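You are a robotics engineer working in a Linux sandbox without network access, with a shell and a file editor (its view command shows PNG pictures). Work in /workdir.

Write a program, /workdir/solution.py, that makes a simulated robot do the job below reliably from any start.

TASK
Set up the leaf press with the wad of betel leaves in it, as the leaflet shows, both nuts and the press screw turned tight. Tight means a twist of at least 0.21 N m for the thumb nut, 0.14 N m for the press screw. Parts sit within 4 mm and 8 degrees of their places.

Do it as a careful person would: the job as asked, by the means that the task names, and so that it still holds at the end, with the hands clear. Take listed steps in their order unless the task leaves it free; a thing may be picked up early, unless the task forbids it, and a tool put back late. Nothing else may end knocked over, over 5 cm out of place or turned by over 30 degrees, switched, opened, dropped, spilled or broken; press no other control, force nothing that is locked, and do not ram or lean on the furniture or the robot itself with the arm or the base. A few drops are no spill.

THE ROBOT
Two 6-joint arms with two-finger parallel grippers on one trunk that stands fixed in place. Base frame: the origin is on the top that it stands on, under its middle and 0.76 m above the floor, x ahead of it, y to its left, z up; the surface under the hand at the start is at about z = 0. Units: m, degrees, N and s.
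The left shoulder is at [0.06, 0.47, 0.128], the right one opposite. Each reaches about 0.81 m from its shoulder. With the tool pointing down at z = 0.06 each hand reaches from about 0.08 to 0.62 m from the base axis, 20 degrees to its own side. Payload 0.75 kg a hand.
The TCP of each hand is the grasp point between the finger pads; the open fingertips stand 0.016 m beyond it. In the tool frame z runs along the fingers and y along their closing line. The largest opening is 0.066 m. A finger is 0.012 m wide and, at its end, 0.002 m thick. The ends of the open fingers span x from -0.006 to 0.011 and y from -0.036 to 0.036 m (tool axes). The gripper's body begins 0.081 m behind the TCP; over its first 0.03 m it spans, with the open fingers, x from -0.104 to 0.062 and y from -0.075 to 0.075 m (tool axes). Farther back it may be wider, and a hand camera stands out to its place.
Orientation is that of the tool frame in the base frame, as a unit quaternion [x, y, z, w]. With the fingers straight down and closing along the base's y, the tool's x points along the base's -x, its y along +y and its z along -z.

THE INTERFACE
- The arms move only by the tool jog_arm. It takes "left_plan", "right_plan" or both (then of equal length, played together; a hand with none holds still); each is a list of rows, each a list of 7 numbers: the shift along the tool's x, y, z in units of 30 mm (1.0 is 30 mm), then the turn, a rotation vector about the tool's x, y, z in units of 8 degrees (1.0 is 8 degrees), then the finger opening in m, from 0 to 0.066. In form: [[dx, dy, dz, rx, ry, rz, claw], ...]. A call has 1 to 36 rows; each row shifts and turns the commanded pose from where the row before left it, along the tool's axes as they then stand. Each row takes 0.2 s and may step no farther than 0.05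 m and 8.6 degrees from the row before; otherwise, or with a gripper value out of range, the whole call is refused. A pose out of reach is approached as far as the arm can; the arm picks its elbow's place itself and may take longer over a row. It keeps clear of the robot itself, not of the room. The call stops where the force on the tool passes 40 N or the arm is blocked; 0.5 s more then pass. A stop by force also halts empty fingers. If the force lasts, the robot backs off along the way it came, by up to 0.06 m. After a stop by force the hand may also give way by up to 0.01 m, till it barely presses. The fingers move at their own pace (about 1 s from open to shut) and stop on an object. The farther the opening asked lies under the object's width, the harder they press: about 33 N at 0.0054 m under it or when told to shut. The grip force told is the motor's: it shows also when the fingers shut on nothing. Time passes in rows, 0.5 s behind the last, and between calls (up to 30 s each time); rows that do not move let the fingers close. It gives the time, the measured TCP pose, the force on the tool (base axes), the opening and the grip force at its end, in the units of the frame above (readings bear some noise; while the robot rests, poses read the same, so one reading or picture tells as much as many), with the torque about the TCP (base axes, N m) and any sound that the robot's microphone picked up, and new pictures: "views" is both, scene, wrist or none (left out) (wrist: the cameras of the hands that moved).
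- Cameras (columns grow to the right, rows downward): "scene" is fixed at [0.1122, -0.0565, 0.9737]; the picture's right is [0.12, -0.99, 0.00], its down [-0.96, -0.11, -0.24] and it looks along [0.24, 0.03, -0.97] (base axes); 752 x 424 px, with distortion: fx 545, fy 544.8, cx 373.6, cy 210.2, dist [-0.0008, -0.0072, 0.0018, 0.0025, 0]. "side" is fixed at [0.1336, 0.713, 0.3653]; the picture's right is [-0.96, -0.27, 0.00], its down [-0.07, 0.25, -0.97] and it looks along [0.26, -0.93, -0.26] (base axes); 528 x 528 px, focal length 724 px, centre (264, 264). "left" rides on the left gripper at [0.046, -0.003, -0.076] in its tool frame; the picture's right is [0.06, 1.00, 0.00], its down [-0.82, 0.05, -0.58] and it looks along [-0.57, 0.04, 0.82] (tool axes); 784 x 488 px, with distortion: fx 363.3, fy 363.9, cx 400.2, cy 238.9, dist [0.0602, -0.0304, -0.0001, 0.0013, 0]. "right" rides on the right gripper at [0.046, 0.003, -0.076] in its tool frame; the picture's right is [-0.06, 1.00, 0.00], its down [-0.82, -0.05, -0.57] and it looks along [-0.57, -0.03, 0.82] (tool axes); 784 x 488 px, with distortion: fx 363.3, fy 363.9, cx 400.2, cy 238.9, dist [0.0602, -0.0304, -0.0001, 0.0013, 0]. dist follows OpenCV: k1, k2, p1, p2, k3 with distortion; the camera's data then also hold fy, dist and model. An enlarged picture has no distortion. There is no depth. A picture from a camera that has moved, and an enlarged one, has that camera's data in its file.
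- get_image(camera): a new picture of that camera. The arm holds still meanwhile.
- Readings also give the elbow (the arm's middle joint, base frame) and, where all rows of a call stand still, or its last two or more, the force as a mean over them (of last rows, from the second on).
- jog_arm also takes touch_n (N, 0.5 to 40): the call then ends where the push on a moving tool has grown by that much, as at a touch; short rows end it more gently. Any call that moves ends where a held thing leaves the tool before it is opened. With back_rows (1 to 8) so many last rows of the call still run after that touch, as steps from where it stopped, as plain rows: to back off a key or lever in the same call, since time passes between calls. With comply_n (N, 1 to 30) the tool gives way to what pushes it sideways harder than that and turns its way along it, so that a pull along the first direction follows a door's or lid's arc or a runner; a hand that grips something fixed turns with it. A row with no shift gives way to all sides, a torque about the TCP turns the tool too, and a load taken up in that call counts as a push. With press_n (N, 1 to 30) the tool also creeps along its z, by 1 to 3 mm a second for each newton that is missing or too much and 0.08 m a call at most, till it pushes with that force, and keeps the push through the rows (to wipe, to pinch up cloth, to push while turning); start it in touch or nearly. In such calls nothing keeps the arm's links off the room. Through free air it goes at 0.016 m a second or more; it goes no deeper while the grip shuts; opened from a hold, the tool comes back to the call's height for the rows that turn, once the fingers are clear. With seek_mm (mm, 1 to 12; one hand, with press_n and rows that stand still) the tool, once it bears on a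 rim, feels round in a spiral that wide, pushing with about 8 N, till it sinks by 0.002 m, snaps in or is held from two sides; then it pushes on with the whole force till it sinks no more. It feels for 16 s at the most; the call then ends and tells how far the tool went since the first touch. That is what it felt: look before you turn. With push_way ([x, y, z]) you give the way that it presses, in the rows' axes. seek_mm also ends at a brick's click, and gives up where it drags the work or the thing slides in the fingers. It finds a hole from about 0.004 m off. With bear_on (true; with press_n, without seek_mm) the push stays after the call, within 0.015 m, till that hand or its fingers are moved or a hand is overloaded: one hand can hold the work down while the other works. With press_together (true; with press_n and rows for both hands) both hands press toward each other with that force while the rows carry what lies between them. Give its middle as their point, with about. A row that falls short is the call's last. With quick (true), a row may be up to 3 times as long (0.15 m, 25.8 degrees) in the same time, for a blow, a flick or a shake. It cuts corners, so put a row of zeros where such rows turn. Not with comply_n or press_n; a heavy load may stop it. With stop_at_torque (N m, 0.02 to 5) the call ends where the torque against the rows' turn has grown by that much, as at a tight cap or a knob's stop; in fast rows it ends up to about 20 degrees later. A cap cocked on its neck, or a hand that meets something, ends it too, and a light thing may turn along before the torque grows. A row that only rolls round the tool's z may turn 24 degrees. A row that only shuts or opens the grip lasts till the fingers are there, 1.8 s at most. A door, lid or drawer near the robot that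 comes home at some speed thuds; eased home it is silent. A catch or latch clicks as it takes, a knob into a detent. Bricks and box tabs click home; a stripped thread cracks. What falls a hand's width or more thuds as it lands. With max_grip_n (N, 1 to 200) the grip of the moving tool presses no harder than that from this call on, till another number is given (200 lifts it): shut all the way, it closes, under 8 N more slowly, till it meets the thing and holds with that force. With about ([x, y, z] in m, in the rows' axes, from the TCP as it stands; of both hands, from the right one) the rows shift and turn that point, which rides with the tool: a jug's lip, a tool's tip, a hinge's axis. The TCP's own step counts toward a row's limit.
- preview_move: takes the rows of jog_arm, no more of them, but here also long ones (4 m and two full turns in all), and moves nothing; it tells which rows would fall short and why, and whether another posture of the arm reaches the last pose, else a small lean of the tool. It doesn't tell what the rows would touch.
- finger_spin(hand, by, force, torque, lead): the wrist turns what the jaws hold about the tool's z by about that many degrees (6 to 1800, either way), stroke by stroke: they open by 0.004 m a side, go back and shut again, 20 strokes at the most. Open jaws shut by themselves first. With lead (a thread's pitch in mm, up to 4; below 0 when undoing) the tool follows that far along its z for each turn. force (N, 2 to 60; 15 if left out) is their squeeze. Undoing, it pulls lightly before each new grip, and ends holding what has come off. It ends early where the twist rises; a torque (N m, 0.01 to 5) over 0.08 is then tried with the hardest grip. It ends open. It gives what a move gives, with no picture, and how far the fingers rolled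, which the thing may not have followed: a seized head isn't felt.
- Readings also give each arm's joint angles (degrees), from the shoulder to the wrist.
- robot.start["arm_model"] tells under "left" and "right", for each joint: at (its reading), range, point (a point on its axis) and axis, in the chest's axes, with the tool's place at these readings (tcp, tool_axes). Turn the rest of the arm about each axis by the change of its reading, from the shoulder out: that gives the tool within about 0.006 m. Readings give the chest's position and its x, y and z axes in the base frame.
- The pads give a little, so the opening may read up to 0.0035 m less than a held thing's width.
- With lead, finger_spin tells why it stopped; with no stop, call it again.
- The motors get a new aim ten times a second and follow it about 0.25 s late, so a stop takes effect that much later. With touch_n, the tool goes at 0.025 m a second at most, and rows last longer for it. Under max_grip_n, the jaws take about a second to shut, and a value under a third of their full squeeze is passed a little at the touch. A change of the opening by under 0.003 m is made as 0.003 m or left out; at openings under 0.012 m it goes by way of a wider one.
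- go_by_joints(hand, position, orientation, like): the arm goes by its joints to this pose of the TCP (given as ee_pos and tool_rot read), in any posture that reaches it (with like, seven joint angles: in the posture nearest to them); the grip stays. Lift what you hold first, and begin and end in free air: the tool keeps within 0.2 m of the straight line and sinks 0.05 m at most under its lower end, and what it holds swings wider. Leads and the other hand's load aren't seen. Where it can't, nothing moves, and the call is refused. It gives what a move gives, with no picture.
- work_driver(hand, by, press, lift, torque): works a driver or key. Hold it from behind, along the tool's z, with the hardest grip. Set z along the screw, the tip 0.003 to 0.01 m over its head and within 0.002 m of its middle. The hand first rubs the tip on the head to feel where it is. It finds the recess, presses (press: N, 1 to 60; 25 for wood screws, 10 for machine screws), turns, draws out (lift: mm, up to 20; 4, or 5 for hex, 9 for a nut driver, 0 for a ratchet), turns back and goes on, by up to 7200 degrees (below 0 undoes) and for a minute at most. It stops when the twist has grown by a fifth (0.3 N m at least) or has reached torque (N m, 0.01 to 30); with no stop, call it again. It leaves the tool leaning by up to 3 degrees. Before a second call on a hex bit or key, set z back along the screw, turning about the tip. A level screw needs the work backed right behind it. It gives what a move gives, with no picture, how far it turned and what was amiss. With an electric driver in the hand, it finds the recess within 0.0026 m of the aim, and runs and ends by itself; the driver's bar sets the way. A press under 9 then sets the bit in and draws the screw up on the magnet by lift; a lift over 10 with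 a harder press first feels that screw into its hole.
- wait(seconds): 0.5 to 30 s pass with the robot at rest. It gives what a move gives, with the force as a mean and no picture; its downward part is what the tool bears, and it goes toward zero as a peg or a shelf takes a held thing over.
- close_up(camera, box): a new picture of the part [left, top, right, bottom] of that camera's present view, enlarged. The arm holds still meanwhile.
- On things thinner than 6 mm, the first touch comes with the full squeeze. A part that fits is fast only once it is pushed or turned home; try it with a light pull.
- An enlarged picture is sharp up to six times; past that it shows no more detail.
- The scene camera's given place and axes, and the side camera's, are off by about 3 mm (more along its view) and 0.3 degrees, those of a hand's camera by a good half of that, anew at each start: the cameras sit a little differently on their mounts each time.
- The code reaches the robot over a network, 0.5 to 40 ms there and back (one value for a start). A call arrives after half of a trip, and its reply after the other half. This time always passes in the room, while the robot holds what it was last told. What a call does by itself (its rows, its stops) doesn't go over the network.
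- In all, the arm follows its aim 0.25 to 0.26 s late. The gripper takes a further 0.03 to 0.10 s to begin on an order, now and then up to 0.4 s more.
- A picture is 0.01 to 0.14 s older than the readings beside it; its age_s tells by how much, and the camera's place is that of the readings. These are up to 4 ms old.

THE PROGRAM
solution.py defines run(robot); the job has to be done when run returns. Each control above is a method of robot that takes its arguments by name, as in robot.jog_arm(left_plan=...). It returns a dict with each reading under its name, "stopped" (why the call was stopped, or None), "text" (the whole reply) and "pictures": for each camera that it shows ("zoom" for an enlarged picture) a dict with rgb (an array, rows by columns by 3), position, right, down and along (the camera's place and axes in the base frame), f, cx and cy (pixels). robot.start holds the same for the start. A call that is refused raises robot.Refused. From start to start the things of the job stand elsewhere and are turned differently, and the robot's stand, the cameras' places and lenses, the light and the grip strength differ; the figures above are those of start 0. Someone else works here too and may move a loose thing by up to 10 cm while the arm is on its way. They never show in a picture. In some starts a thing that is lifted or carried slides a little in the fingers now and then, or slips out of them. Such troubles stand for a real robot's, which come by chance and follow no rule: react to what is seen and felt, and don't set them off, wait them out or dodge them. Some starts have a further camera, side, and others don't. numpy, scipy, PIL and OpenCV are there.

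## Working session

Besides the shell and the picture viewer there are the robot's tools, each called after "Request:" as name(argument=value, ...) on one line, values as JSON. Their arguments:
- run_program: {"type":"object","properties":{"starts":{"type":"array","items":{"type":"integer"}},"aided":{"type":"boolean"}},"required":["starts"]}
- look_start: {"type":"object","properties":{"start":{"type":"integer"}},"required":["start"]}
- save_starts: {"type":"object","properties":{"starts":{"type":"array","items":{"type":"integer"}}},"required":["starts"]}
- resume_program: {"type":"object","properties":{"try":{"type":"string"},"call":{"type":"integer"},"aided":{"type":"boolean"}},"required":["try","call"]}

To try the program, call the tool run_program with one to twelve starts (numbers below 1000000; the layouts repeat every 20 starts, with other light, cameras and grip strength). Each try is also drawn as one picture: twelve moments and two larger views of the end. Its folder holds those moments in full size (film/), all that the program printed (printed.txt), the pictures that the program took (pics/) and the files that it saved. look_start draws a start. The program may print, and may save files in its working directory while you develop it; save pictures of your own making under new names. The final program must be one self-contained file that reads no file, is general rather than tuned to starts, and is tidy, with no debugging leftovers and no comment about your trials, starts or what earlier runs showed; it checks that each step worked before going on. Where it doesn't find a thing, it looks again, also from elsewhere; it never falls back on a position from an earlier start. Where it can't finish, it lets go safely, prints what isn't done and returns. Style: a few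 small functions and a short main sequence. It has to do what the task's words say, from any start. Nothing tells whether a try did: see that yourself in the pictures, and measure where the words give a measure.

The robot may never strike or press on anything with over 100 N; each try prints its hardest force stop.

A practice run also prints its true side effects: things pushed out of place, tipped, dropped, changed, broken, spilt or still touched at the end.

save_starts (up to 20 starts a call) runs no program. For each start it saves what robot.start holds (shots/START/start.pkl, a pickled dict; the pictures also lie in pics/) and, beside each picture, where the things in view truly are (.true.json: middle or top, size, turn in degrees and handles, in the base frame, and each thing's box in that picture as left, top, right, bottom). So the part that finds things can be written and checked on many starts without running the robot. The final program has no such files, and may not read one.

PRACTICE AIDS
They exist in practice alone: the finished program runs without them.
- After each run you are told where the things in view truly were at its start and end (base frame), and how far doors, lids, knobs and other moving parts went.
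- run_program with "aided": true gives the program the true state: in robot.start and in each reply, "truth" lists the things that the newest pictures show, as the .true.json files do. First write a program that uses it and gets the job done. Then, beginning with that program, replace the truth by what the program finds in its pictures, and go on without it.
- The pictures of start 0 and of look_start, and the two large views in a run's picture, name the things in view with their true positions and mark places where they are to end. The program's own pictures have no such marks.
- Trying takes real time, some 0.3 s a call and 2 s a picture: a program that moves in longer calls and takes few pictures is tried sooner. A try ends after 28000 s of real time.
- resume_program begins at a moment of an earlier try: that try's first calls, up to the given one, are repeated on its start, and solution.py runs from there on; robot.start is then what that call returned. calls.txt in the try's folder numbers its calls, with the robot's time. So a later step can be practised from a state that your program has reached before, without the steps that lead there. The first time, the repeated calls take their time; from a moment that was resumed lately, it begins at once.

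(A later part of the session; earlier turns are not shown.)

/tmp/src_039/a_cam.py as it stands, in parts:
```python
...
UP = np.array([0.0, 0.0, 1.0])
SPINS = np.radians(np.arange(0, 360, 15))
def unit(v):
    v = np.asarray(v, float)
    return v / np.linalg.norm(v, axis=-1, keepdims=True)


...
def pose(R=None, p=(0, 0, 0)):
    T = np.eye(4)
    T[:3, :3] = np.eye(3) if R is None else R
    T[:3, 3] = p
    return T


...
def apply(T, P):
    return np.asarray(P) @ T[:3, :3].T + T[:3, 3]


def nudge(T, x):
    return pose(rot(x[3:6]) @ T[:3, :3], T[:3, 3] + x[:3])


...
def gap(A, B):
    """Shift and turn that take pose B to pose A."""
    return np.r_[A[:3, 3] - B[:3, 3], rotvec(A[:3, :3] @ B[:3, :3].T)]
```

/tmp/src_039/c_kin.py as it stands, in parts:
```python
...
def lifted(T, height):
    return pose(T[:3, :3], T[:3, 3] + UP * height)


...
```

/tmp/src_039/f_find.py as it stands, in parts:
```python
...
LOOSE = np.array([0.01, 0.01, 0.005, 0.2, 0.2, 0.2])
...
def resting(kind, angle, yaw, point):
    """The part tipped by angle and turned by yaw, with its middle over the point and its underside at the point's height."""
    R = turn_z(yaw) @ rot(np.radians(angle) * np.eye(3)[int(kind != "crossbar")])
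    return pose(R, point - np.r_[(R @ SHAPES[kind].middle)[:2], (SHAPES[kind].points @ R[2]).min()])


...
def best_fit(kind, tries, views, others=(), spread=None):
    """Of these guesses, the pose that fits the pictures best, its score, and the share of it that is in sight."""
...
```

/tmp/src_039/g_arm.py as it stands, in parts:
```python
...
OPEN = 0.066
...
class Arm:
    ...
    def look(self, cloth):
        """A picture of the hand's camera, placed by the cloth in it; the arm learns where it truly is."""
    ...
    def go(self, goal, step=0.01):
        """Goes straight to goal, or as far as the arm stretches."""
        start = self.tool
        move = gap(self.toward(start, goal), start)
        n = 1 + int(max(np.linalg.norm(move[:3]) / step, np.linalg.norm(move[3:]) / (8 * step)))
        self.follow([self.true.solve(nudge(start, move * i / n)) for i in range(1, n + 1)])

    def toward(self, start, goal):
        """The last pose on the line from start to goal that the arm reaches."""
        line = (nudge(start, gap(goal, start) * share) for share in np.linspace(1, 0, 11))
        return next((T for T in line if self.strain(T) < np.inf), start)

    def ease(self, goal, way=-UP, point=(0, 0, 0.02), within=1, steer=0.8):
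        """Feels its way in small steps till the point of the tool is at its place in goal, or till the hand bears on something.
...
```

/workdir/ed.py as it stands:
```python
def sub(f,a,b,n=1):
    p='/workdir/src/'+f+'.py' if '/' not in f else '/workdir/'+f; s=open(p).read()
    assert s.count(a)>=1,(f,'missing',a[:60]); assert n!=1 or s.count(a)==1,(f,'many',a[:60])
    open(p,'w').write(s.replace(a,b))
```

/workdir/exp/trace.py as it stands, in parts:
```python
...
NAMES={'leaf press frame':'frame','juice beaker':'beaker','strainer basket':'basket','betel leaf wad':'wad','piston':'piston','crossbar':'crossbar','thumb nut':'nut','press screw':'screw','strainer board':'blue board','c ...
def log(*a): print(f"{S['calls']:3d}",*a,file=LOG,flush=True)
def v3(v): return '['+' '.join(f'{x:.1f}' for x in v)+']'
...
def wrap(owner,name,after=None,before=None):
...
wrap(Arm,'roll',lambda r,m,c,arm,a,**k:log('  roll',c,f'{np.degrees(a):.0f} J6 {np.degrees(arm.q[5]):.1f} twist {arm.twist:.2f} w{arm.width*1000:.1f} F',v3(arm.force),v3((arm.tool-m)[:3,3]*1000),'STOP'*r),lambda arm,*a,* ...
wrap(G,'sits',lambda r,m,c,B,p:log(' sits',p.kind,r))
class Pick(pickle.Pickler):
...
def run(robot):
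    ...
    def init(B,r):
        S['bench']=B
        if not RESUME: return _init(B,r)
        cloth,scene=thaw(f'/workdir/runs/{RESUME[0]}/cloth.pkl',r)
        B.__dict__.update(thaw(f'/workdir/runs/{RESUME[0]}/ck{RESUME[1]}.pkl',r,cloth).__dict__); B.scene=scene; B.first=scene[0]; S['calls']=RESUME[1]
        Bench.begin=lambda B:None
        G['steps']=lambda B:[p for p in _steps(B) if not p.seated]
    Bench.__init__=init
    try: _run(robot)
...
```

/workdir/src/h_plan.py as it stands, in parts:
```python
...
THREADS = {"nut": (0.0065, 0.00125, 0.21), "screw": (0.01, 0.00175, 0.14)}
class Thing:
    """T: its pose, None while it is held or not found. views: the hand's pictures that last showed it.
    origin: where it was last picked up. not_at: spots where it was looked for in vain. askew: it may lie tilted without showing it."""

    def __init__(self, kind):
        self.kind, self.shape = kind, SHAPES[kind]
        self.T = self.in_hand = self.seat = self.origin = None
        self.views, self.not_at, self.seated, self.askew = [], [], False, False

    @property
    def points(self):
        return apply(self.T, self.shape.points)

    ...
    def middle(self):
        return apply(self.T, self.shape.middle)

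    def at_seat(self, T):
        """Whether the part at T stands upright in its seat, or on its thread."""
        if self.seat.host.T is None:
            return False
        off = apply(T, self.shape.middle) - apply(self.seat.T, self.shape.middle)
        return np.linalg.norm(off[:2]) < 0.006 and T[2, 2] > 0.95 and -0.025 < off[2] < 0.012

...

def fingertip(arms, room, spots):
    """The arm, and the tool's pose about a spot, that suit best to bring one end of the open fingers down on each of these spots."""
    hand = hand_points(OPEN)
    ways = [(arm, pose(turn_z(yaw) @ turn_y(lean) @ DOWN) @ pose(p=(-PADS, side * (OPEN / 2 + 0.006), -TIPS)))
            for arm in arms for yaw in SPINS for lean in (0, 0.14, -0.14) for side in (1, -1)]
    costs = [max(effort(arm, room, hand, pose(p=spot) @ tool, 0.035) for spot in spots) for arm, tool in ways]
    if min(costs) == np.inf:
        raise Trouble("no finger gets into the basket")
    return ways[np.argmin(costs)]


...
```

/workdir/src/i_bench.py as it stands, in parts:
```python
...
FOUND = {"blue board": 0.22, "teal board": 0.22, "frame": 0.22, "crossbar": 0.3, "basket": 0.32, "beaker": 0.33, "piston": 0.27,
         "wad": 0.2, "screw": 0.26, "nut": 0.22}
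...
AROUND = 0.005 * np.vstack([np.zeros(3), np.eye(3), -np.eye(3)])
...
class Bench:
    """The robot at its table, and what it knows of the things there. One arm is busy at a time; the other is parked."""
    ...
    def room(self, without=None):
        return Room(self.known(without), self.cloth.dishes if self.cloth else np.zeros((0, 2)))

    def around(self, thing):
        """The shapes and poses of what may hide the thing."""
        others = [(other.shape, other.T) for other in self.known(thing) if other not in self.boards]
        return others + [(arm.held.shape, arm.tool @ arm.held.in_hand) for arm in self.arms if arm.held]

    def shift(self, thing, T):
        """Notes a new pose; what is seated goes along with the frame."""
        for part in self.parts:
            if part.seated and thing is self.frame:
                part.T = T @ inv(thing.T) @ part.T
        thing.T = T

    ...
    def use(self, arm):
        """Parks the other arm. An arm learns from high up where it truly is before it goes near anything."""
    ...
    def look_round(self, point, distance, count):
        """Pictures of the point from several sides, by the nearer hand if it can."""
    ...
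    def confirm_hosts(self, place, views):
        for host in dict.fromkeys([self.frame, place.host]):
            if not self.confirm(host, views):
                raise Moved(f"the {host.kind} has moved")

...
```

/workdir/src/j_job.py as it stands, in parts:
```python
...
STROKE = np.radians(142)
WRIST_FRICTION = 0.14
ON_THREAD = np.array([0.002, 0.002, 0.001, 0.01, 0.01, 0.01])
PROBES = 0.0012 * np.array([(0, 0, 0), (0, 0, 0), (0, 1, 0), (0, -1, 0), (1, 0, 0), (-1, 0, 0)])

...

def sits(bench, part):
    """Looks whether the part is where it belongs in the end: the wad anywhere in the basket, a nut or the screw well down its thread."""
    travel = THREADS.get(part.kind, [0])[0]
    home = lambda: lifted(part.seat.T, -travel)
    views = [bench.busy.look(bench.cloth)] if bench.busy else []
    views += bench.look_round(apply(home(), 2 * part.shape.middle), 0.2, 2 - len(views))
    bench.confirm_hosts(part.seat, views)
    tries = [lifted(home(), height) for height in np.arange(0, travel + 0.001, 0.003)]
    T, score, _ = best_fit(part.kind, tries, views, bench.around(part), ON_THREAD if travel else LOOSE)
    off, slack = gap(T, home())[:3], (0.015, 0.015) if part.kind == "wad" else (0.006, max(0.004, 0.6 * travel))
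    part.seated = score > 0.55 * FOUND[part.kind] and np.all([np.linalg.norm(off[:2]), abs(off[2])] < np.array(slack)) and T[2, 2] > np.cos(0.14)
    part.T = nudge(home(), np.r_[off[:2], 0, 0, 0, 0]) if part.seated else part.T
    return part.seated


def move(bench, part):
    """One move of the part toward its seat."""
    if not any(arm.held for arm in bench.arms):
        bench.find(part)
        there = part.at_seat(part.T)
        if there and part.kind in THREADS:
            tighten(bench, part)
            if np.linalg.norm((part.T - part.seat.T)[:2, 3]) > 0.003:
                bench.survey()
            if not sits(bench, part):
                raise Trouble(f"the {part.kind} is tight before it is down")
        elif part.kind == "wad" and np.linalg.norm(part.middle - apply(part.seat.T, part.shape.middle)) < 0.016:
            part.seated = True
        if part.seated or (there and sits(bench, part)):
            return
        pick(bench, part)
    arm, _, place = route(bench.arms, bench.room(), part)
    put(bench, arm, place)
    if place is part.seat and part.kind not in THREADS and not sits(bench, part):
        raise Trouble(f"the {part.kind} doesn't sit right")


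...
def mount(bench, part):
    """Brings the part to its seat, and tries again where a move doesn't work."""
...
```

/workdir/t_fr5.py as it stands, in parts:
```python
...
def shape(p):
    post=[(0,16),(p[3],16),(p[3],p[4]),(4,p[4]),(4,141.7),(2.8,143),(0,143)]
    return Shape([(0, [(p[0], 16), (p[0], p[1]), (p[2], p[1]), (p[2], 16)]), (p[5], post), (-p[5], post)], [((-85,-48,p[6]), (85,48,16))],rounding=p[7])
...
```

```bash
cd /workdir && cat > e1.py <<'EOF'
from ed import sub
sub('h_plan', '''        """Whether the part at T stands upright in its seat, or on its thread."""
        if self.seat.host.T is None:
            return False
        off = apply(T, self.shape.middle) - apply(self.seat.T, self.shape.middle)
        return np.linalg.norm''', '''        """Whether the part at T stands upright in its seat or on its thread, or the wad lies anyhow in the basket."""
        if self.seat.host.T is None:
            return False
        off = apply(T, self.shape.middle) - apply(self.seat.T, self.shape.middle)
        if self.kind == "wad":
            return np.linalg.norm(off) < 0.016
        return np.linalg.norm''')
sub('h_plan', '''def fingertip(arms, room, spots):
    """The arm, and the tool's pose about a spot, that suit best to bring one end of the open fingers down on each of these spots."""''',
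'''def fingertip(arms, room, spots, past):
    """The arm, and the tool's pose about a spot, that suit best to bring one end of the open fingers down on each of these spots,
    or that far past them with its inner face."""''')
sub('h_plan', 'side * (OPEN / 2 + 0.006)', 'side * (OPEN / 2 + 0.001 + past)')
sub('j_job', '''def sits(bench, part):
    """Looks whether the part is where it belongs in the end: the wad anywhere in the basket, a nut or the screw well down its thread."""
    travel = THREADS.get(part.kind, [0])[0]
    home = lambda: lifted(part.seat.T, -travel)
    views = [bench.busy.look(bench.cloth)] if bench.busy else []
    views += bench.look_round(apply(home(), 2 * part.shape.middle), 0.2, 2 - len(views))
    bench.confirm_hosts(part.seat, views)
    tries = [lifted(home(), height) for height in np.arange(0, travel + 0.001, 0.003)]
    T, score, _ = best_fit(part.kind, tries, views, bench.around(part), ON_THREAD if travel else LOOSE)
    off, slack = gap(T, home())[:3], (0.015, 0.015) if part.kind == "wad" else (0.006, max(0.004, 0.6 * travel))
    part.seated = score > 0.55 * FOUND[part.kind] and np.all([np.linalg.norm(off[:2]), abs(off[2])] < np.array(slack)) and T[2, 2] > np.cos(0.14)
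    part.T = nudge(home(), np.r_[off[:2], 0, 0, 0, 0]) if part.seated else part.T
    return part.seated
''', '''def seat_views(bench, part):
    """Two pictures of the part's seat, by which the frame and the host are fitted again."""
    views = [bench.busy.look(bench.cloth)] if bench.busy else []
    views += bench.look_round(apply(part.seat.T, 2 * part.shape.middle), 0.2, 2 - len(views))
    bench.confirm_hosts(part.seat, views)
    return views


def sits(bench, part):
    """Looks whether the part is where it belongs in the end; a nut or the screw well down its thread."""
    views, travel = seat_views(bench, part), THREADS.get(part.kind, [0])[0]
    home = lifted(part.seat.T, -travel)
    tries = [lifted(home, height) for height in np.arange(0, travel + 0.001, 0.003)]
    T, score, _ = best_fit(part.kind, tries, views, bench.around(part), ON_THREAD if travel else LOOSE)
    off, found = gap(T, home)[:3], score > 0.55 * FOUND[part.kind]
    part.seated = found and np.linalg.norm(off[:2]) < 0.006 and abs(off[2]) < max(0.004, 0.6 * travel) and T[2, 2] > np.cos(0.14)
    part.T = pose(p=off * LEVEL) @ home if part.seated else part.T
    return part.seated


def stroke(bench, wad, start, end, past=0.0):
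    """Sets a fingertip on the wad at start and draws it level toward end. Where that lies lower, it comes down on it anew."""
    arm, tool = fingertip(bench.arms, bench.room(wad), [start, end], past)
    bench.use(arm)
    first, arm.claw = pose(p=start) @ tool, OPEN
    arm.travel(arm.toward(first, lifted(first, 0.045)), bench.room())
    arm.look(bench.cloth)
    if arm.ease(lifted(first, 0.006), within=0.0015) < 0.003:
        arm.ease(first, steer=0.2)
        arm.go(pose(p=(end - start) * LEVEL) @ arm.tool, 0.002)
        if end[2] < start[2] - 0.005:
            arm.go(lifted(arm.tool, 0.012))
            arm.ease(pose(p=end) @ tool)
    arm.go(lifted(arm.tool, 0.045))


def settles(bench, wad):
    """Looks into the basket, topples the wad where it stands on its edge, and draws it to the middle. False unless it then lies flat in there."""
    for _ in range(8):
        views, others, home = seat_views(bench, wad), bench.around(wad), wad.seat.T
        floor, edgewise = apply(home, 0.0015 * UP), [(yaw, home[:3, 3] + shift) for yaw in SPINS[:12:2] for shift in AROUND if not shift[2]]
        fits = [best_fit("wad", tries, views, others) for tries in ([home], [resting("wad", 90, *way) for way in edgewise])]
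        T, score, _ = fits[int(fits[1][1] > 1.2 * fits[0][1])]
        if score < 0.55 * FOUND["wad"] or not wad.at_seat(T):
            return False
        off = (apply(T, wad.shape.middle) - floor) * LEVEL
        if abs(T[2, 2]) < 0.6:
            wad.T, way = T, unit(T[:3, 2] * LEVEL) * (-1 if T[:3, 2] @ off > 0 else 1)
            stroke(bench, wad, floor + off - 0.003 * way + 0.031 * UP, floor + 0.015 * way + 0.018 * UP)
            continue
        wad.T, way = pose(p=off) @ home, (wad.seat.host.seat.T[:3, 3] - floor) * LEVEL / 2 - off
        if np.linalg.norm(way) < 0.0025 or wad.strokes == 5:
            wad.seated = True
            return True
        top, wad.strokes = floor + (0.0167 - 0.0007 * wad.strokes) * UP, wad.strokes + 1
        stroke(bench, wad, top - way / 2, top + way / 2, past=0.005)
    return False
''')
sub('j_job', '''    """One move of the part toward its seat."""
''', '''    """One move of the part toward its seat."""
    check = settles if part.kind == "wad" else sits
''')
sub('j_job', '''        elif part.kind == "wad" and np.linalg.norm(part.middle - apply(part.seat.T, part.shape.middle)) < 0.016:
            part.seated = True
        if part.seated or (there and sits(bench, part)):''', '''        if part.seated or (there and check(bench, part)):''')
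sub('j_job', "part.kind not in THREADS and not sits(bench, part):", "part.kind not in THREADS and not check(bench, part):")
sub('j_job', "WRIST_FRICTION = 0.14\n", "WRIST_FRICTION = 0.14\nLEVEL = np.array([1, 1, 0])\n")
sub('h_plan', '''askew: it may lie tilted without showing it."""''', '''askew: it may lie tilted without showing it.
    strokes: how often a fingertip has drawn it toward the middle of its seat."""''')
sub('h_plan', "self.views, self.not_at, self.seated, self.askew = [], [], False, False", "self.views, self.not_at, self.seated, self.askew, self.strokes = [], [], False, False, 0")
sub('exp/trace.py', "wrap(G,'sits',", """def wadstate():
    t={NAMES.get(t['name']):t for t in S['truth']}
    return v3(1000*(np.array(t['wad']['centre'])-t['basket']['centre']))+f" t{t['wad'].get('tilt',0):.0f}" if 'wad' in t and 'basket' in t else ''
wrap(G,'stroke',lambda r,m,c,B,w,a,b,past=0:log(' STROKE',m,'asked',v3((b-a)*1000),'F',v3(B.busy.force)),lambda *a,**k:wadstate())
wrap(G,'settles',lambda r,m,c,B,w:log(' SETTLES',r,'seen',v3(1000*(w.middle-w.seat.T[:3,3])),'true',wadstate()))
wrap(G,'sits',""")
sub('exp/trace.py', "Bench.begin=lambda B:None\n", "Bench.begin=lambda B:None\n        for p in B.parts: p.__dict__.setdefault('strokes',0)\n")
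EOF
./py e1.py && grep -n "LEVEL\b" src/[a-i]*.py | head; grep -n "MOUNT" runs/034_start91/log.txt runs/039_start109/log.txt; ls runs/034_start91/*.pkl runs/039_start109/*.pkl
```

```text
runs/034_start91/log.txt:11:  9 === MOUNT beaker t 8 cpu 34s
runs/034_start91/log.txt:47: 47 === MOUNT basket t 90 cpu 48s
runs/034_start91/log.txt:83: 95 === MOUNT wad t 151 cpu 63s
runs/034_start91/log.txt:118:132 === MOUNT piston t 201 cpu 78s
runs/039_start109/log.txt:11:  9 === MOUNT beaker t 9 cpu 34s
runs/039_start109/log.txt:50: 53 === MOUNT basket t 107 cpu 48s
runs/039_start109/log.txt:87: 97 === MOUNT wad t 169 cpu 64s
runs/039_start109/log.txt:136:151 === MOUNT piston t 257 cpu 79s
runs/039_start109/log.txt:172:196 === MOUNT crossbar t 328 cpu 92s
runs/039_start109/log.txt:211:237 === MOUNT nut t 397 cpu 115s
runs/039_start109/log.txt:339:400 === MOUNT nut t 681 cpu 150s
runs/039_start109/log.txt:463:567 === MOUNT screw t 965 cpu 174s
runs/034_start91/ck132.pkl
runs/034_start91/ck47.pkl
runs/034_start91/ck9.pkl
runs/034_start91/ck95.pkl
runs/034_start91/cloth.pkl
runs/034_start91/keep.pkl
runs/039_start109/ck151.pkl
runs/039_start109/ck196.pkl
runs/039_start109/ck237.pkl
runs/039_start109/ck280.pkl
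runs/039_start109/ck400.pkl
runs/039_start109/ck443.pkl
runs/039_start109/ck53.pkl
runs/039_start109/ck567.pkl
runs/039_start109/ck610.pkl
runs/039_start109/ck9.pkl
runs/039_start109/ck97.pkl
runs/039_start109/cloth.pkl
runs/039_start109/keep.pkl
```

```bash
cd /workdir && grep -n "def stroke\|def settles\|def seat_views\|^LEVEL" src/j_job.py && cat > exp/wadonly.py <<'EOF'
def only_wad(B):
    w=_steps(B)[2]; w.seated=False; w.T=w.seat.T
    return [w]
_run2=_run
def _run(robot):
    b=Bench(robot); parts=only_wad(b)
    for p in parts: mount(b,p)
    log('RESULT',wadstate())
    raise SystemError
EOF
./rs 034_start91 132 exp/wadonly.py && echo built
```

```text
4:LEVEL = np.array([1, 1, 0])
171:def seat_views(bench, part):
191:def stroke(bench, wad, start, end, past=0.0):
207:def settles(bench, wad):
built
```

Request:
resume_program(try="034_start91", call=132, aided=true)

```text
start 91: the program ran to its end; ended at 594 s after 238 calls; force stops 0; side effects: none; picture: runs/044_start91/film.png
truly, at the start (base frame, m): leaf press frame middle [0.35, 0.033, 0.072], turned -88.0 degrees; juice beaker middle [0.213, 0.254, 0.034], turned -66.0 degrees; strainer basket middle [0.33, 0.25, 0.033], turned -90.0 degrees; betel leaf wad middle [0.403, 0.227, 0.017], turned 67.0 degrees; piston middle [0.472, 0.281, 0.03], turned -90.0 degrees; crossbar middle [0.242, -0.158, 0.021], turned 78.0 degrees; thumb nut middle [0.35, -0.098, 0.015], turned -117.0 degrees; thumb nut middle [0.301, -0.101, 0.015], turned -94.0 degrees; press screw middle [0.464, -0.144, 0.029], turned -29.0 degrees; strainer board middle [0.355, 0.25, 0.004], turned -90.0 degrees; crossbar board middle [0.338, -0.134, 0.017], turned -94.0 degrees; fresh betel leaf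 middle [0.397, 0.416, 0.005], its own corners [[0.359, 0.455, 0.005], [0.345, 0.406, 0.006], [0.402, 0.39, 0.005], [0.416, 0.437, 0.004]], 100% lying open; steel cup of fennel seeds middle [0.38, -0.25, 0.02], turned -90.0 degrees; fresh betel leaf middle [0.321, 0.455, 0.005], its own corners [[0.297, 0.398, 0.004], [0.355, 0.404, 0.005], [0.325, 0.52, 0.004], [0.321, 0.52, 0.004]], 100% lying open; steel thali middle [0.37, 0.46, 0.012], turned -90.0 degrees; leaflet middle [0.632, 0.012, 0.133], turned -89.0 degrees
truly, at the end (base frame, m): leaf press frame middle [0.35, 0.033, 0.072], turned -88.0 degrees; juice beaker middle [0.349, 0.034, 0.042], turned -105.0 degrees; strainer basket middle [0.35, 0.034, 0.063], turned -104.0 degrees; betel leaf wad middle [0.353, 0.035, 0.059], turned 28.0 degrees; piston middle [0.472, 0.281, 0.03], turned -90.0 degrees; crossbar middle [0.242, -0.158, 0.021], turned 78.0 degrees; thumb nut middle [0.35, -0.098, 0.015], turned -117.0 degrees; thumb nut middle [0.301, -0.101, 0.015], turned -94.0 degrees; press screw middle [0.464, -0.144, 0.029], turned -29.0 degrees; side plate middle [0.31, -0.535, 0.01], turned -90.0 degrees; fresh betel leaf middle [0.321, 0.455, 0.005], its own corners [[0.297, 0.398, 0.004], [0.355, 0.404, 0.005], [0.325, 0.52, 0.004], [0.321, 0.52, 0.004]], 100% lying open; steel thali middle [0.37, 0.46, 0.012], turned -90.0 degrees; fresh betel leaf middle [0.399, 0.494, 0.005], its own corners [[0.341, 0.511, 0.004], [0.356, 0.452, 0.006], [0.412, 0.462, 0.005], [0.395, 0.529, 0.004]], 100% lying open; fresh betel leaf middle [0.397, 0.416, 0.005], its own corners [[0.359, 0.455, 0.005], [0.345, 0.406, 0.006], [0.402, 0.39, 0.005], [0.416, 0.437, 0.004]], 100% lying open; steel cup of cardamom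 pods middle [0.415, -0.335, 0.02], turned -90.0 degrees; napkin middle [0.31, 0.685, 0.002], its own corners [[0.233, 0.753, 0.001], [0.232, 0.747, 0.002], [0.237, 0.748, 0.003], [0.239, 0.75, 0.004]], 27% lying open
Trying again: no finger gets into the basket.
Trying again: no finger gets into the basket.
Trying again: no finger gets into the basket.
Trying again: no finger gets into the basket.
Trying again: no finger gets into the basket.
Trying again: no way to bring the wad to its place.
dev cap
```

```bash
cd /workdir && W=200 ./lg 044_start91 132 175; grep "DRAG" runs/043_start91/log.txt | cut -c1-200; grep -n "def hand_points" -A25 src/*.py; grep -n "class Fingers" -A30 src/e_parts.py
```

```text
132 === MOUNT wad t 0 cpu 0s
133   travel l look_at [352.6 58.2 138.0] tilt 17 miss [-0.5 0.7 0.1][0.0 0.3 -0.3]
134   look l look_at learnt [-0.2 -0.4 -0.2][-0.1 -0.0 0.0] | wad [349, 40, 60] y20 t82
135   travel l look_at [341.2 -2.8 138.0] tilt 17 miss [-0.3 -0.4 1.4][-0.2 0.4 -0.0]
136   look l look_at learnt [1.1 0.7 -0.2][0.2 -0.3 -0.0] | wad [349, 40, 60] y20 t82
136    fit confirm nut 0.60/1.00 [0.2 -3.9 1.5][-8.0 -1.4 0.4] 1
136  inspect wad 0.18 0.16 0.05 0.04 best [344.8 30.3 43.2] t0 y92 lost: []
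137   look l seat_views learnt [0.6 -0.3 0.5][-0.1 -0.1 0.0] | wad [349, 40, 60] y20 t82
138   travel l look_at [339.9 -11.8 166.6] tilt 17 miss [-0.2 -0.3 1.9][-0.7 0.1 0.2]
139   look l look_at learnt [-0.6 0.0 -0.5][0.1 0.1 -0.0] | wad [349, 40, 60] y20 t82
139    fit settles wad 0.13/1.00 [-0.7 2.4 2.6][-0.0 -0.0 0.3] 1
139    fit settles wad 0.18/0.91 [10.1 -2.2 -2.8][0.0 -0.0 109.3] 30
139 PRINT Trying again: no finger gets into the basket.
141   fingers back_off 76 -> 65.9 0.0 [0.1 0.0 0.1][-0.0 -0.2 0.0]
143   travel l use [250.0 470.0 270.0] tilt 0 miss [5.5 -1.4 0.6][0.8 0.4 -0.5]
150    fit place blue board 0.78/0.98 [-0.2 -0.1 0.0][-0.0 0.0 -0.0] 1
150    fit place teal board 0.74/0.73 [-0.0 0.0 0.0][0.0 0.0 -0.0] 1
150    fit place frame 0.56/0.86 [0.2 -0.1 0.0][-0.0 0.0 0.1] 1
150  survey mount frame [350, 33, 72] y-88 t0; beaker [350, 34, 42] y-106 t0; basket [350, 35, 63] y-107 t0; wad [349, 40, 60] y20 t82; piston [472, 281, 30] y-90 t0; crossbar [242, -158, 21] y78 t28;
151   travel l look_at [356.2 85.9 135.9] tilt 0 miss [-3.4 -1.1 -1.2][-0.2 0.4 -0.0]
152   look l look_at learnt [-0.6 -0.6 0.3][-0.3 0.2 -0.0] | wad [349, 40, 60] y20 t82
153   travel l look_at [395.4 50.1 135.9] tilt 0 miss [-0.4 1.0 -0.8][0.2 0.2 0.0]
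154   look l look_at learnt [-0.5 0.8 -0.4][0.3 0.2 0.0] | wad [349, 40, 60] y20 t82
154    fit confirm nut 0.29/0.35 [-0.0 -4.5 1.3][-6.8 1.4 0.2] 1
154    fit confirm nut 0.56/1.00 [-0.4 -1.1 -0.3][0.0 -0.0 -0.0] 1
154  inspect wad 0.31 0.10 0.08 0.07 best [348.6 22.5 58.1] t90 y111 lost: []
155   look l seat_views learnt [0.4 -0.5 0.5][-0.2 -0.1 0.0] | wad [349, 40, 60] y20 t82
156   travel l use [250.0 470.0 270.0] tilt 0 miss [3.9 0.2 0.8][0.9 0.4 0.1]
157   travel r look_at [229.2 -136.3 250.4] tilt 0 miss [0.6 0.5 0.5][-0.3 0.0 0.1]
158   look r look_at learnt [-11.4 -7.0 5.0][3.1 2.8 0.1] | wad [349, 40, 60] y20 t82
158    fit settles wad 0.15/0.53 [-5.3 -3.0 -0.1][0.0 -0.0 -0.0] 1
158    fit settles wad 0.25/0.56 [9.8 -5.2 0.2][-0.0 0.0 116.4] 30
158 PRINT Trying again: no finger gets into the basket.
160   fingers back_off 76 -> 65.9 0.0 [0.0 -0.1 -0.1][0.0 -0.0 -0.0]
161   travel r use [250.0 -470.0 270.0] tilt 0 miss [4.0 0.9 1.7][-1.1 0.1 -0.1]
168    fit place blue board 0.78/0.98 [-0.2 -0.1 0.0][-0.0 0.0 -0.0] 1
168    fit place teal board 0.74/0.73 [-0.0 0.0 0.0][0.0 0.0 -0.0] 1
168    fit place frame 0.56/0.86 [0.1 -0.4 0.0][-0.0 0.0 0.0] 1
168  survey mount frame [350, 33, 72] y-88 t0; beaker [350, 34, 42] y-106 t0; basket [350, 35, 63] y-107 t0; wad [349, 40, 60] y20 t82; piston [472, 281, 30] y-90 t0; crossbar [242, -158, 21] y78 t28;
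169   travel l look_at [341.2 83.9 138.9] tilt 0 miss [0.3 -1.8 0.8][-0.3 0.3 0.1]
170   look l look_at learnt [0.3 -0.3 -0.3][-0.0 -0.1 -0.0] | wad [349, 40, 60] y20 t82
171   travel l look_at [291.8 42.3 138.9] tilt 0 miss [-0.7 -2.1 0.3][-0.1 0.4 -0.2]
172   look l look_at learnt [0.4 0.5 0.0][0.1 -0.1 -0.1] | wad [349, 40, 60] y20 t82
172    fit confirm nut 0.51/1.00 [1.2 2.1 2.0][-0.1 -1.3 0.0] 1
172  inspect wad 0.26 0.08 0.07 0.06 best [349.7 23.6 59.0] t90 y-71 lost: []
173   look l seat_views learnt [-0.1 -0.7 0.4][-0.1 -0.1 -0.1] | wad [349, 40, 60] y20 t82
174   travel l use [250.0 470.0 270.0] tilt 0 miss [3.1 -1.8 0.9][0.5 1.0 0.1]
174    fit settles wad 0.26/0.49 [5.5 3.3 0.5][0.0 0.0 0.0] 1
174    fit settles wad 0.27/0.46 [2.3 2.5 -0.2][0.0 -0.0 19.5] 30
175   travel r use [250.0 -470.0 270.0] tilt 0 miss [1.7 1.4 2.7][-1.1 -0.7 0.3]
136 DRAG on edge 0.21 [-0.7 3.2 0.0] axis [3.2 -9.5 0.0] [-1.0 5.0 -3.0] t82 y20 basket [350.0 35.0 63.0]
139 DRAG tool y [-5.0 8.7 0.0] z [0.0 0.0 -10.0] right
148 DRAG above tip at [-4.0 34.7] F [4.1 7.6 4.1] [-2.0 5.0 -4.0] t82 y20 basket [350.0 35.0 63.0]
157 DRAG touch tip at [-6.9 32.0] F [-1.4 -1.6 8.7] [-2.0 5.0 -4.0] t90 y20 basket [351.0 35.0 62.0]
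159 DRAG drag tip at [-3.0 32.4] F [7.0 14.5 6.6] [-2.0 3.0 -4.0] t84 y20 basket [351.0 35.0 62.0]
161 DRAG drag tip at [6.9 32.5] F [7.7 12.8 8.8] [1.0 -2.0 -3.0] t66 y21 basket [351.0 35.0 62.0]
163 DRAG drag tip at [8.5 32.3] F [7.8 12.4 7.5] [1.0 -2.0 -3.0] t63 y20 basket [351.0 35.0 62.0]
165 DRAG drag tip at [13.4 31.6] F [8.5 12.5 6.8] [1.0 -5.0 -3.0] t55 y20 basket [351.0 35.0 62.0]
167 DRAG drag tip at [15.6 30.1] F [8.4 12.2 4.7] [1.0 -4.0 -4.0] t53 y18 basket [351.0 35.0 63.0]
169 DRAG lifted tip at [17.3 42.2] F [-6.9 -9.1 -3.7] [0.0 -4.0 -4.0] t48 y15 basket [351.0 35.0 63.0]
175 DRAG press tip at [15.4 18.3] F [8.8 14.4 2.7] [-1.0 1.0 -12.0] t0 y16 basket [351.0 35.0 63.0]
177 DRAG lifted tip at [16.1 30.3] F [-1.6 -3.1 -3.9] [0.0 0.0 -12.0] t0 y15 basket [350.0 35.0 63.0]
181 DRAG press tip at [11.4 18.6] F [9.4 15.6 1.3] [-1.0 0.0 -12.0] t0 y15 basket [351.0 35.0 63.0]
183 DRAG lifted tip at [13.7 30.5] F [-1.3 -0.8 -4.1] [-1.0 0.0 -12.0] t0 y15 basket [351.0 35.0 63.0]
189 DRAG press tip at [16.9 18.5] F [-2.9 -5.4 2.6] [-1.0 -1.0 -12.0] t2 y15 basket [351.0 35.0 63.0]
191 DRAG end [0.0 -2.0 -12.0] t0 y14 basket [350.0 35.0 63.0]
src/e_parts.py:40:def hand_points(opening):
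src/e_parts.py-41-    finger = FINGER + (0, opening / 2, 0)
src/e_parts.py-42-    return np.vstack([finger, finger * (1, -1, 1), BODY])
19:class Fingers:
20-    """The outlines of the two finger ends in the tool frame."""
21-    LINES = np.array([[(7.5, 0, 16.9), (-0.7, 0, 16.9)], [(-1.7, 0, 16.9), (-16.7, 4.1, -25)], [(8.5, 4.2, 14), (14.6, 15.8, -15)]]) / 1000
22-    WEDGE = np.array([(-1.7, 0, 17), (8.5, 0, 17), (8.5, 3, 17), (-21, 5, -36), (19, 5, -36), (19, 24, -36), (-21, 24, -36)]) / 1000
23-    ROOT = np.array([(x, y, z) for x in (-22, 30) for y in (5, 26) for z in (-42, -66)]) / 1000
24-    lobed, middle = np.inf, np.zeros(3)
25-
26-    def __init__(self, opening):
27-        self.both = lambda P: [(P + (0, opening / 2, 0)) * (1, side, 1) for side in (1, -1)]
28-
29-    def edges(self, eye, spacing):
30-        lines = np.vstack(self.both(self.LINES))
31-        a, b = np.repeat(lines, 14, axis=0).transpose(1, 0, 2)
32-        return a + (b - a) * np.tile(np.linspace(0.1, 1, 14), len(lines))[:, None], unit(b - a)
33-
34-
35-FINGER = np.vstack([frustum((-3, 0, 9.5, 3, 17), (-21, 5, 19, 24, -36), 4), frustum((-21, 5, 19, 24, -36), (-22, 5, 30, 26, -75), 8)]) / 1000
36-BODY = np.vstack([frustum((x0, -y, x1, y, z0), (x0, -y, x1, y, z1), 9) for x0, x1, y, z0, z1 in
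37-                  ((-25, 25, 75, -75, -112), (25, 64, 14, -74, -102), (-106, -25, 35, -105, -145), (-38, 38, 42, -112, -240))]) / 1000
38-
39-
40-def hand_points(opening):
41-    finger = FINGER + (0, opening / 2, 0)
42-    return np.vstack([finger, finger * (1, -1, 1), BODY])
```

```bash
cd /workdir && SKIP="fit place\|travel\|survey" W=200 ./lg 044_start91 175 240 | head -50; cat > e1.py <<'EOF'
from ed import sub
sub('j_job', "floor + off - 0.003 * way + 0.031 * UP", "floor - 0.002 * way + 0.031 * UP")
sub('j_job', "bench.look_round(apply(part.seat.T, 2 * part.shape.middle), 0.2, 2 - len(views))", "bench.look_round(np.r_[part.seat.T[:2, 3], part.points[:, 2].max()], 0.2, 2 - len(views))")
EOF
./py e1.py; ./rs 034_start91 132 exp/wadonly.py
```

```text
177   look l stroke learnt [-0.4 0.1 -0.7][0.1 0.2 0.1] | wad [349, 40, 60] y20 t82
183   ease left 9.6 [-2.1 0.6 -9.6][0.4 0.6 -0.2] 29.6/0.2/0 21.6/1.0/0 17.3/2.0/2 12.7/1.4/4 10.7/1.6/6 9.6/2.2/13
184  STROKE [-1.0 5.0 -3.0] t82 asked [-5.8 -3.9 0.0] F [0.2 -0.3 -5.3]
185   look l seat_views learnt [0.0 -0.1 0.3][-0.1 -0.0 -0.0] | wad [348, 39, 59] y20 t90
187   look l look_at learnt [-0.5 0.6 -0.3][0.1 0.2 0.1] | wad [348, 39, 59] y20 t90
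187    fit settles wad 0.14/0.75 [0.2 1.0 0.2][0.0 -0.0 -0.0] 1
187    fit settles wad 0.31/0.79 [10.5 -3.3 2.5][0.0 -0.0 110.3] 30
187 PRINT Trying again: no finger gets into the basket.
189   fingers back_off 76 -> 65.9 0.0 [-0.0 0.1 -0.1][0.0 -0.1 0.0]
200   look l look_at learnt [0.5 -0.4 0.0][-0.1 -0.1 0.0] | wad [348, 39, 59] y20 t90
202   look l look_at learnt [-0.4 0.5 -0.4][0.2 0.2 -0.0] | wad [348, 39, 59] y20 t90
202    fit confirm nut 0.56/1.00 [-0.7 -0.7 -0.9][0.4 0.7 -0.0] 1
202  inspect wad 0.32 0.11 0.11 0.09 best [347.6 23.6 58.6] t90 y106 lost: []
203   look l seat_views learnt [-0.0 -0.4 0.3][-0.1 -0.0 -0.0] | wad [348, 39, 59] y20 t90
204    fit settles wad 0.13/0.53 [-4.6 -1.8 0.3][0.0 -0.0 0.0] 1
204    fit settles wad 0.23/0.57 [7.5 -5.1 0.1][0.0 -0.0 101.2] 30
204 PRINT Trying again: no finger gets into the basket.
206   fingers back_off 76 -> 65.9 0.1 [-0.3 0.0 -0.2][0.1 0.1 0.0]
216   look l look_at learnt [0.4 -0.3 0.2][-0.1 -0.1 -0.0] | wad [348, 39, 59] y20 t90
218   look l look_at learnt [0.5 0.4 0.1][0.0 -0.1 0.0] | wad [348, 39, 59] y20 t90
218    fit confirm nut 0.52/1.00 [0.6 0.8 0.8][0.0 -0.4 -0.0] 1
218  inspect wad 0.25 0.06 0.06 0.06 best [348.1 23.7 58.6] t90 y119 lost: []
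219   look l seat_views learnt [0.0 -0.7 0.4][-0.1 -0.1 -0.0] | wad [348, 39, 59] y20 t90
220    fit settles wad 0.15/0.34 [-3.0 0.2 0.1][-0.0 0.0 0.0] 1
220    fit settles wad 0.29/0.46 [12.0 -4.4 -0.1][-0.0 0.0 108.1] 30
220 PRINT Trying again: no finger gets into the basket.
222   fingers back_off 76 -> 65.9 0.1 [-0.1 0.1 -0.1][0.2 -0.0 -0.0]
232   look l look_at learnt [0.1 0.4 -0.5][0.1 0.0 0.0] | wad [348, 39, 59] y20 t90
234   look l look_at learnt [-0.2 0.9 -0.3][0.3 -0.0 0.1] | wad [348, 39, 59] y20 t90
234    fit confirm nut 0.59/0.44 [0.8 2.8 0.5][2.8 3.2 -0.0] 1
234  inspect wad 0.25 0.09 0.09 0.08 best [348.5 24.1 58.6] t90 y-68 lost: []
235   look l seat_views learnt [-0.2 -0.4 0.1][-0.0 -0.1 -0.0] | wad [348, 39, 59] y20 t90
236    fit settles wad 0.06/0.07 [-2.0 -1.6 -0.1][-0.0 0.0 0.0] 1
236    fit settles wad 0.09/0.27 [-2.5 10.2 0.0][0.0 0.0 -3.0] 30
236  SETTLES False seen [-0.7 4.8 17.9] true [-2.0 5.0 -4.0] t90
236 PRINT Trying again: no way to bring the wad to its place.
238   fingers back_off 76 -> 65.9 0.1 [-0.3 0.0 -0.2][0.0 0.0 -0.0]
```

Request:
resume_program(try="034_start91", call=132, aided=true)

```text
start 91: the program crashed; ended at 1816 s after 870 calls; force stops 0; side effects: none; picture: runs/045_start91/film.png
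truly, at the start (base frame, m): leaf press frame middle [0.35, 0.033, 0.072], turned -88.0 degrees; juice beaker middle [0.213, 0.254, 0.034], turned -66.0 degrees; strainer basket middle [0.33, 0.25, 0.033], turned -90.0 degrees; betel leaf wad middle [0.403, 0.227, 0.017], turned 67.0 degrees; piston middle [0.472, 0.281, 0.03], turned -90.0 degrees; crossbar middle [0.242, -0.158, 0.021], turned 78.0 degrees; thumb nut middle [0.35, -0.098, 0.015], turned -117.0 degrees; thumb nut middle [0.301, -0.101, 0.015], turned -94.0 degrees; press screw middle [0.464, -0.144, 0.029], turned -29.0 degrees; strainer board middle [0.355, 0.25, 0.004], turned -90.0 degrees; crossbar board middle [0.338, -0.134, 0.017], turned -94.0 degrees; fresh betel leaf middle [0.397, 0.416, 0.005], its own corners [[0.359, 0.455, 0.005], [0.345, 0.406, 0.006], [0.402, 0.39, 0.005], [0.416, 0.437, 0.004]], 100% lying open; steel cup of fennel seeds middle [0.38, -0.25, 0.02], turned -90.0 degrees; fresh betel leaf middle [0.321, 0.455, 0.005], its own corners [[0.297, 0.398, 0.004], [0.355, 0.404, 0.005], [0.325, 0.52, 0.004], [0.321, 0.52, 0.004]], 100% lying open; steel thali middle [0.37, 0.46, 0.012], turned -90.0 degrees; leaflet middle [0.632, 0.012, 0.133], turned -89.0 degrees
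truly, at the end (base frame, m): leaf press frame middle [0.35, 0.033, 0.072], turned -88.0 degrees; juice beaker middle [0.351, 0.033, 0.042], turned -105.0 degrees; strainer basket middle [0.351, 0.032, 0.063], turned -106.0 degrees; betel leaf wad middle [0.356, 0.028, 0.059], turned 52.0 degrees; piston middle [0.472, 0.281, 0.03], turned -90.0 degrees; crossbar middle [0.242, -0.158, 0.021], turned 78.0 degrees; thumb nut middle [0.35, -0.098, 0.015], turned -117.0 degrees; thumb nut middle [0.301, -0.101, 0.015], turned -94.0 degrees; press screw middle [0.464, -0.144, 0.029], turned -29.0 degrees; strainer board middle [0.355, 0.25, 0.004], turned -90.0 degrees; fresh betel leaf middle [0.397, 0.416, 0.005], its own corners [[0.359, 0.455, 0.005], [0.345, 0.406, 0.006], [0.402, 0.39, 0.005], [0.416, 0.437, 0.004]], 100% lying open; fresh betel leaf middle [0.321, 0.455, 0.005], its own corners [[0.297, 0.398, 0.004], [0.355, 0.404, 0.005], [0.325, 0.52, 0.004], [0.321, 0.52, 0.004]], 100% lying open; steel thali middle [0.37, 0.46, 0.012], turned -90.0 degrees; fresh betel leaf middle [0.399, 0.494, 0.005], its own corners [[0.341, 0.511, 0.004], [0.356, 0.452, 0.006], [0.412, 0.462, 0.005], [0.395, 0.529, 0.004]], 100% lying open; side plate middle [0.31, -0.535, 0.01], turned -90.0 degrees; steel tumbler middle [0.615, 0.415, 0.049], turned -90.0 degrees
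Trying again: no way to bring the wad to its place.
Trying again: no way to bring the wad to its place.
Trying again: no way to bring the wad to its place.
Trying again: the wad isn't to be found.
Trying again: the wad isn't to be found.
Trying again: the wad isn't to be found.
Trying again: the wad isn't to be found.
Trying again: the wad isn't to be found.
Traceback (most recent call last):
  File "solution.py", line 1928, in run
    try: _run(robot)
         ~~~~^^^^^^^
  File "solution.py", line 1944, in _run
    for p in parts: mount(b,p)
                    ~~~~~^^^^^
  File "solution.py", line 1840, in g
    r=f(*a,**k)
  File "solution.py", line 1761, in mount
    move(bench, part)
    ~~~~^^^^^^^^^^^^^
  File "solution.py", line 1723, in move
    bench.find(part)
    ~~~~~~~~~~^^^^^^
  File "solution.py", line 1460, in find
    raise Trouble(f"the {part.kind} isn't to be found")
<run_path>.Trouble: the wad isn't to be found
```

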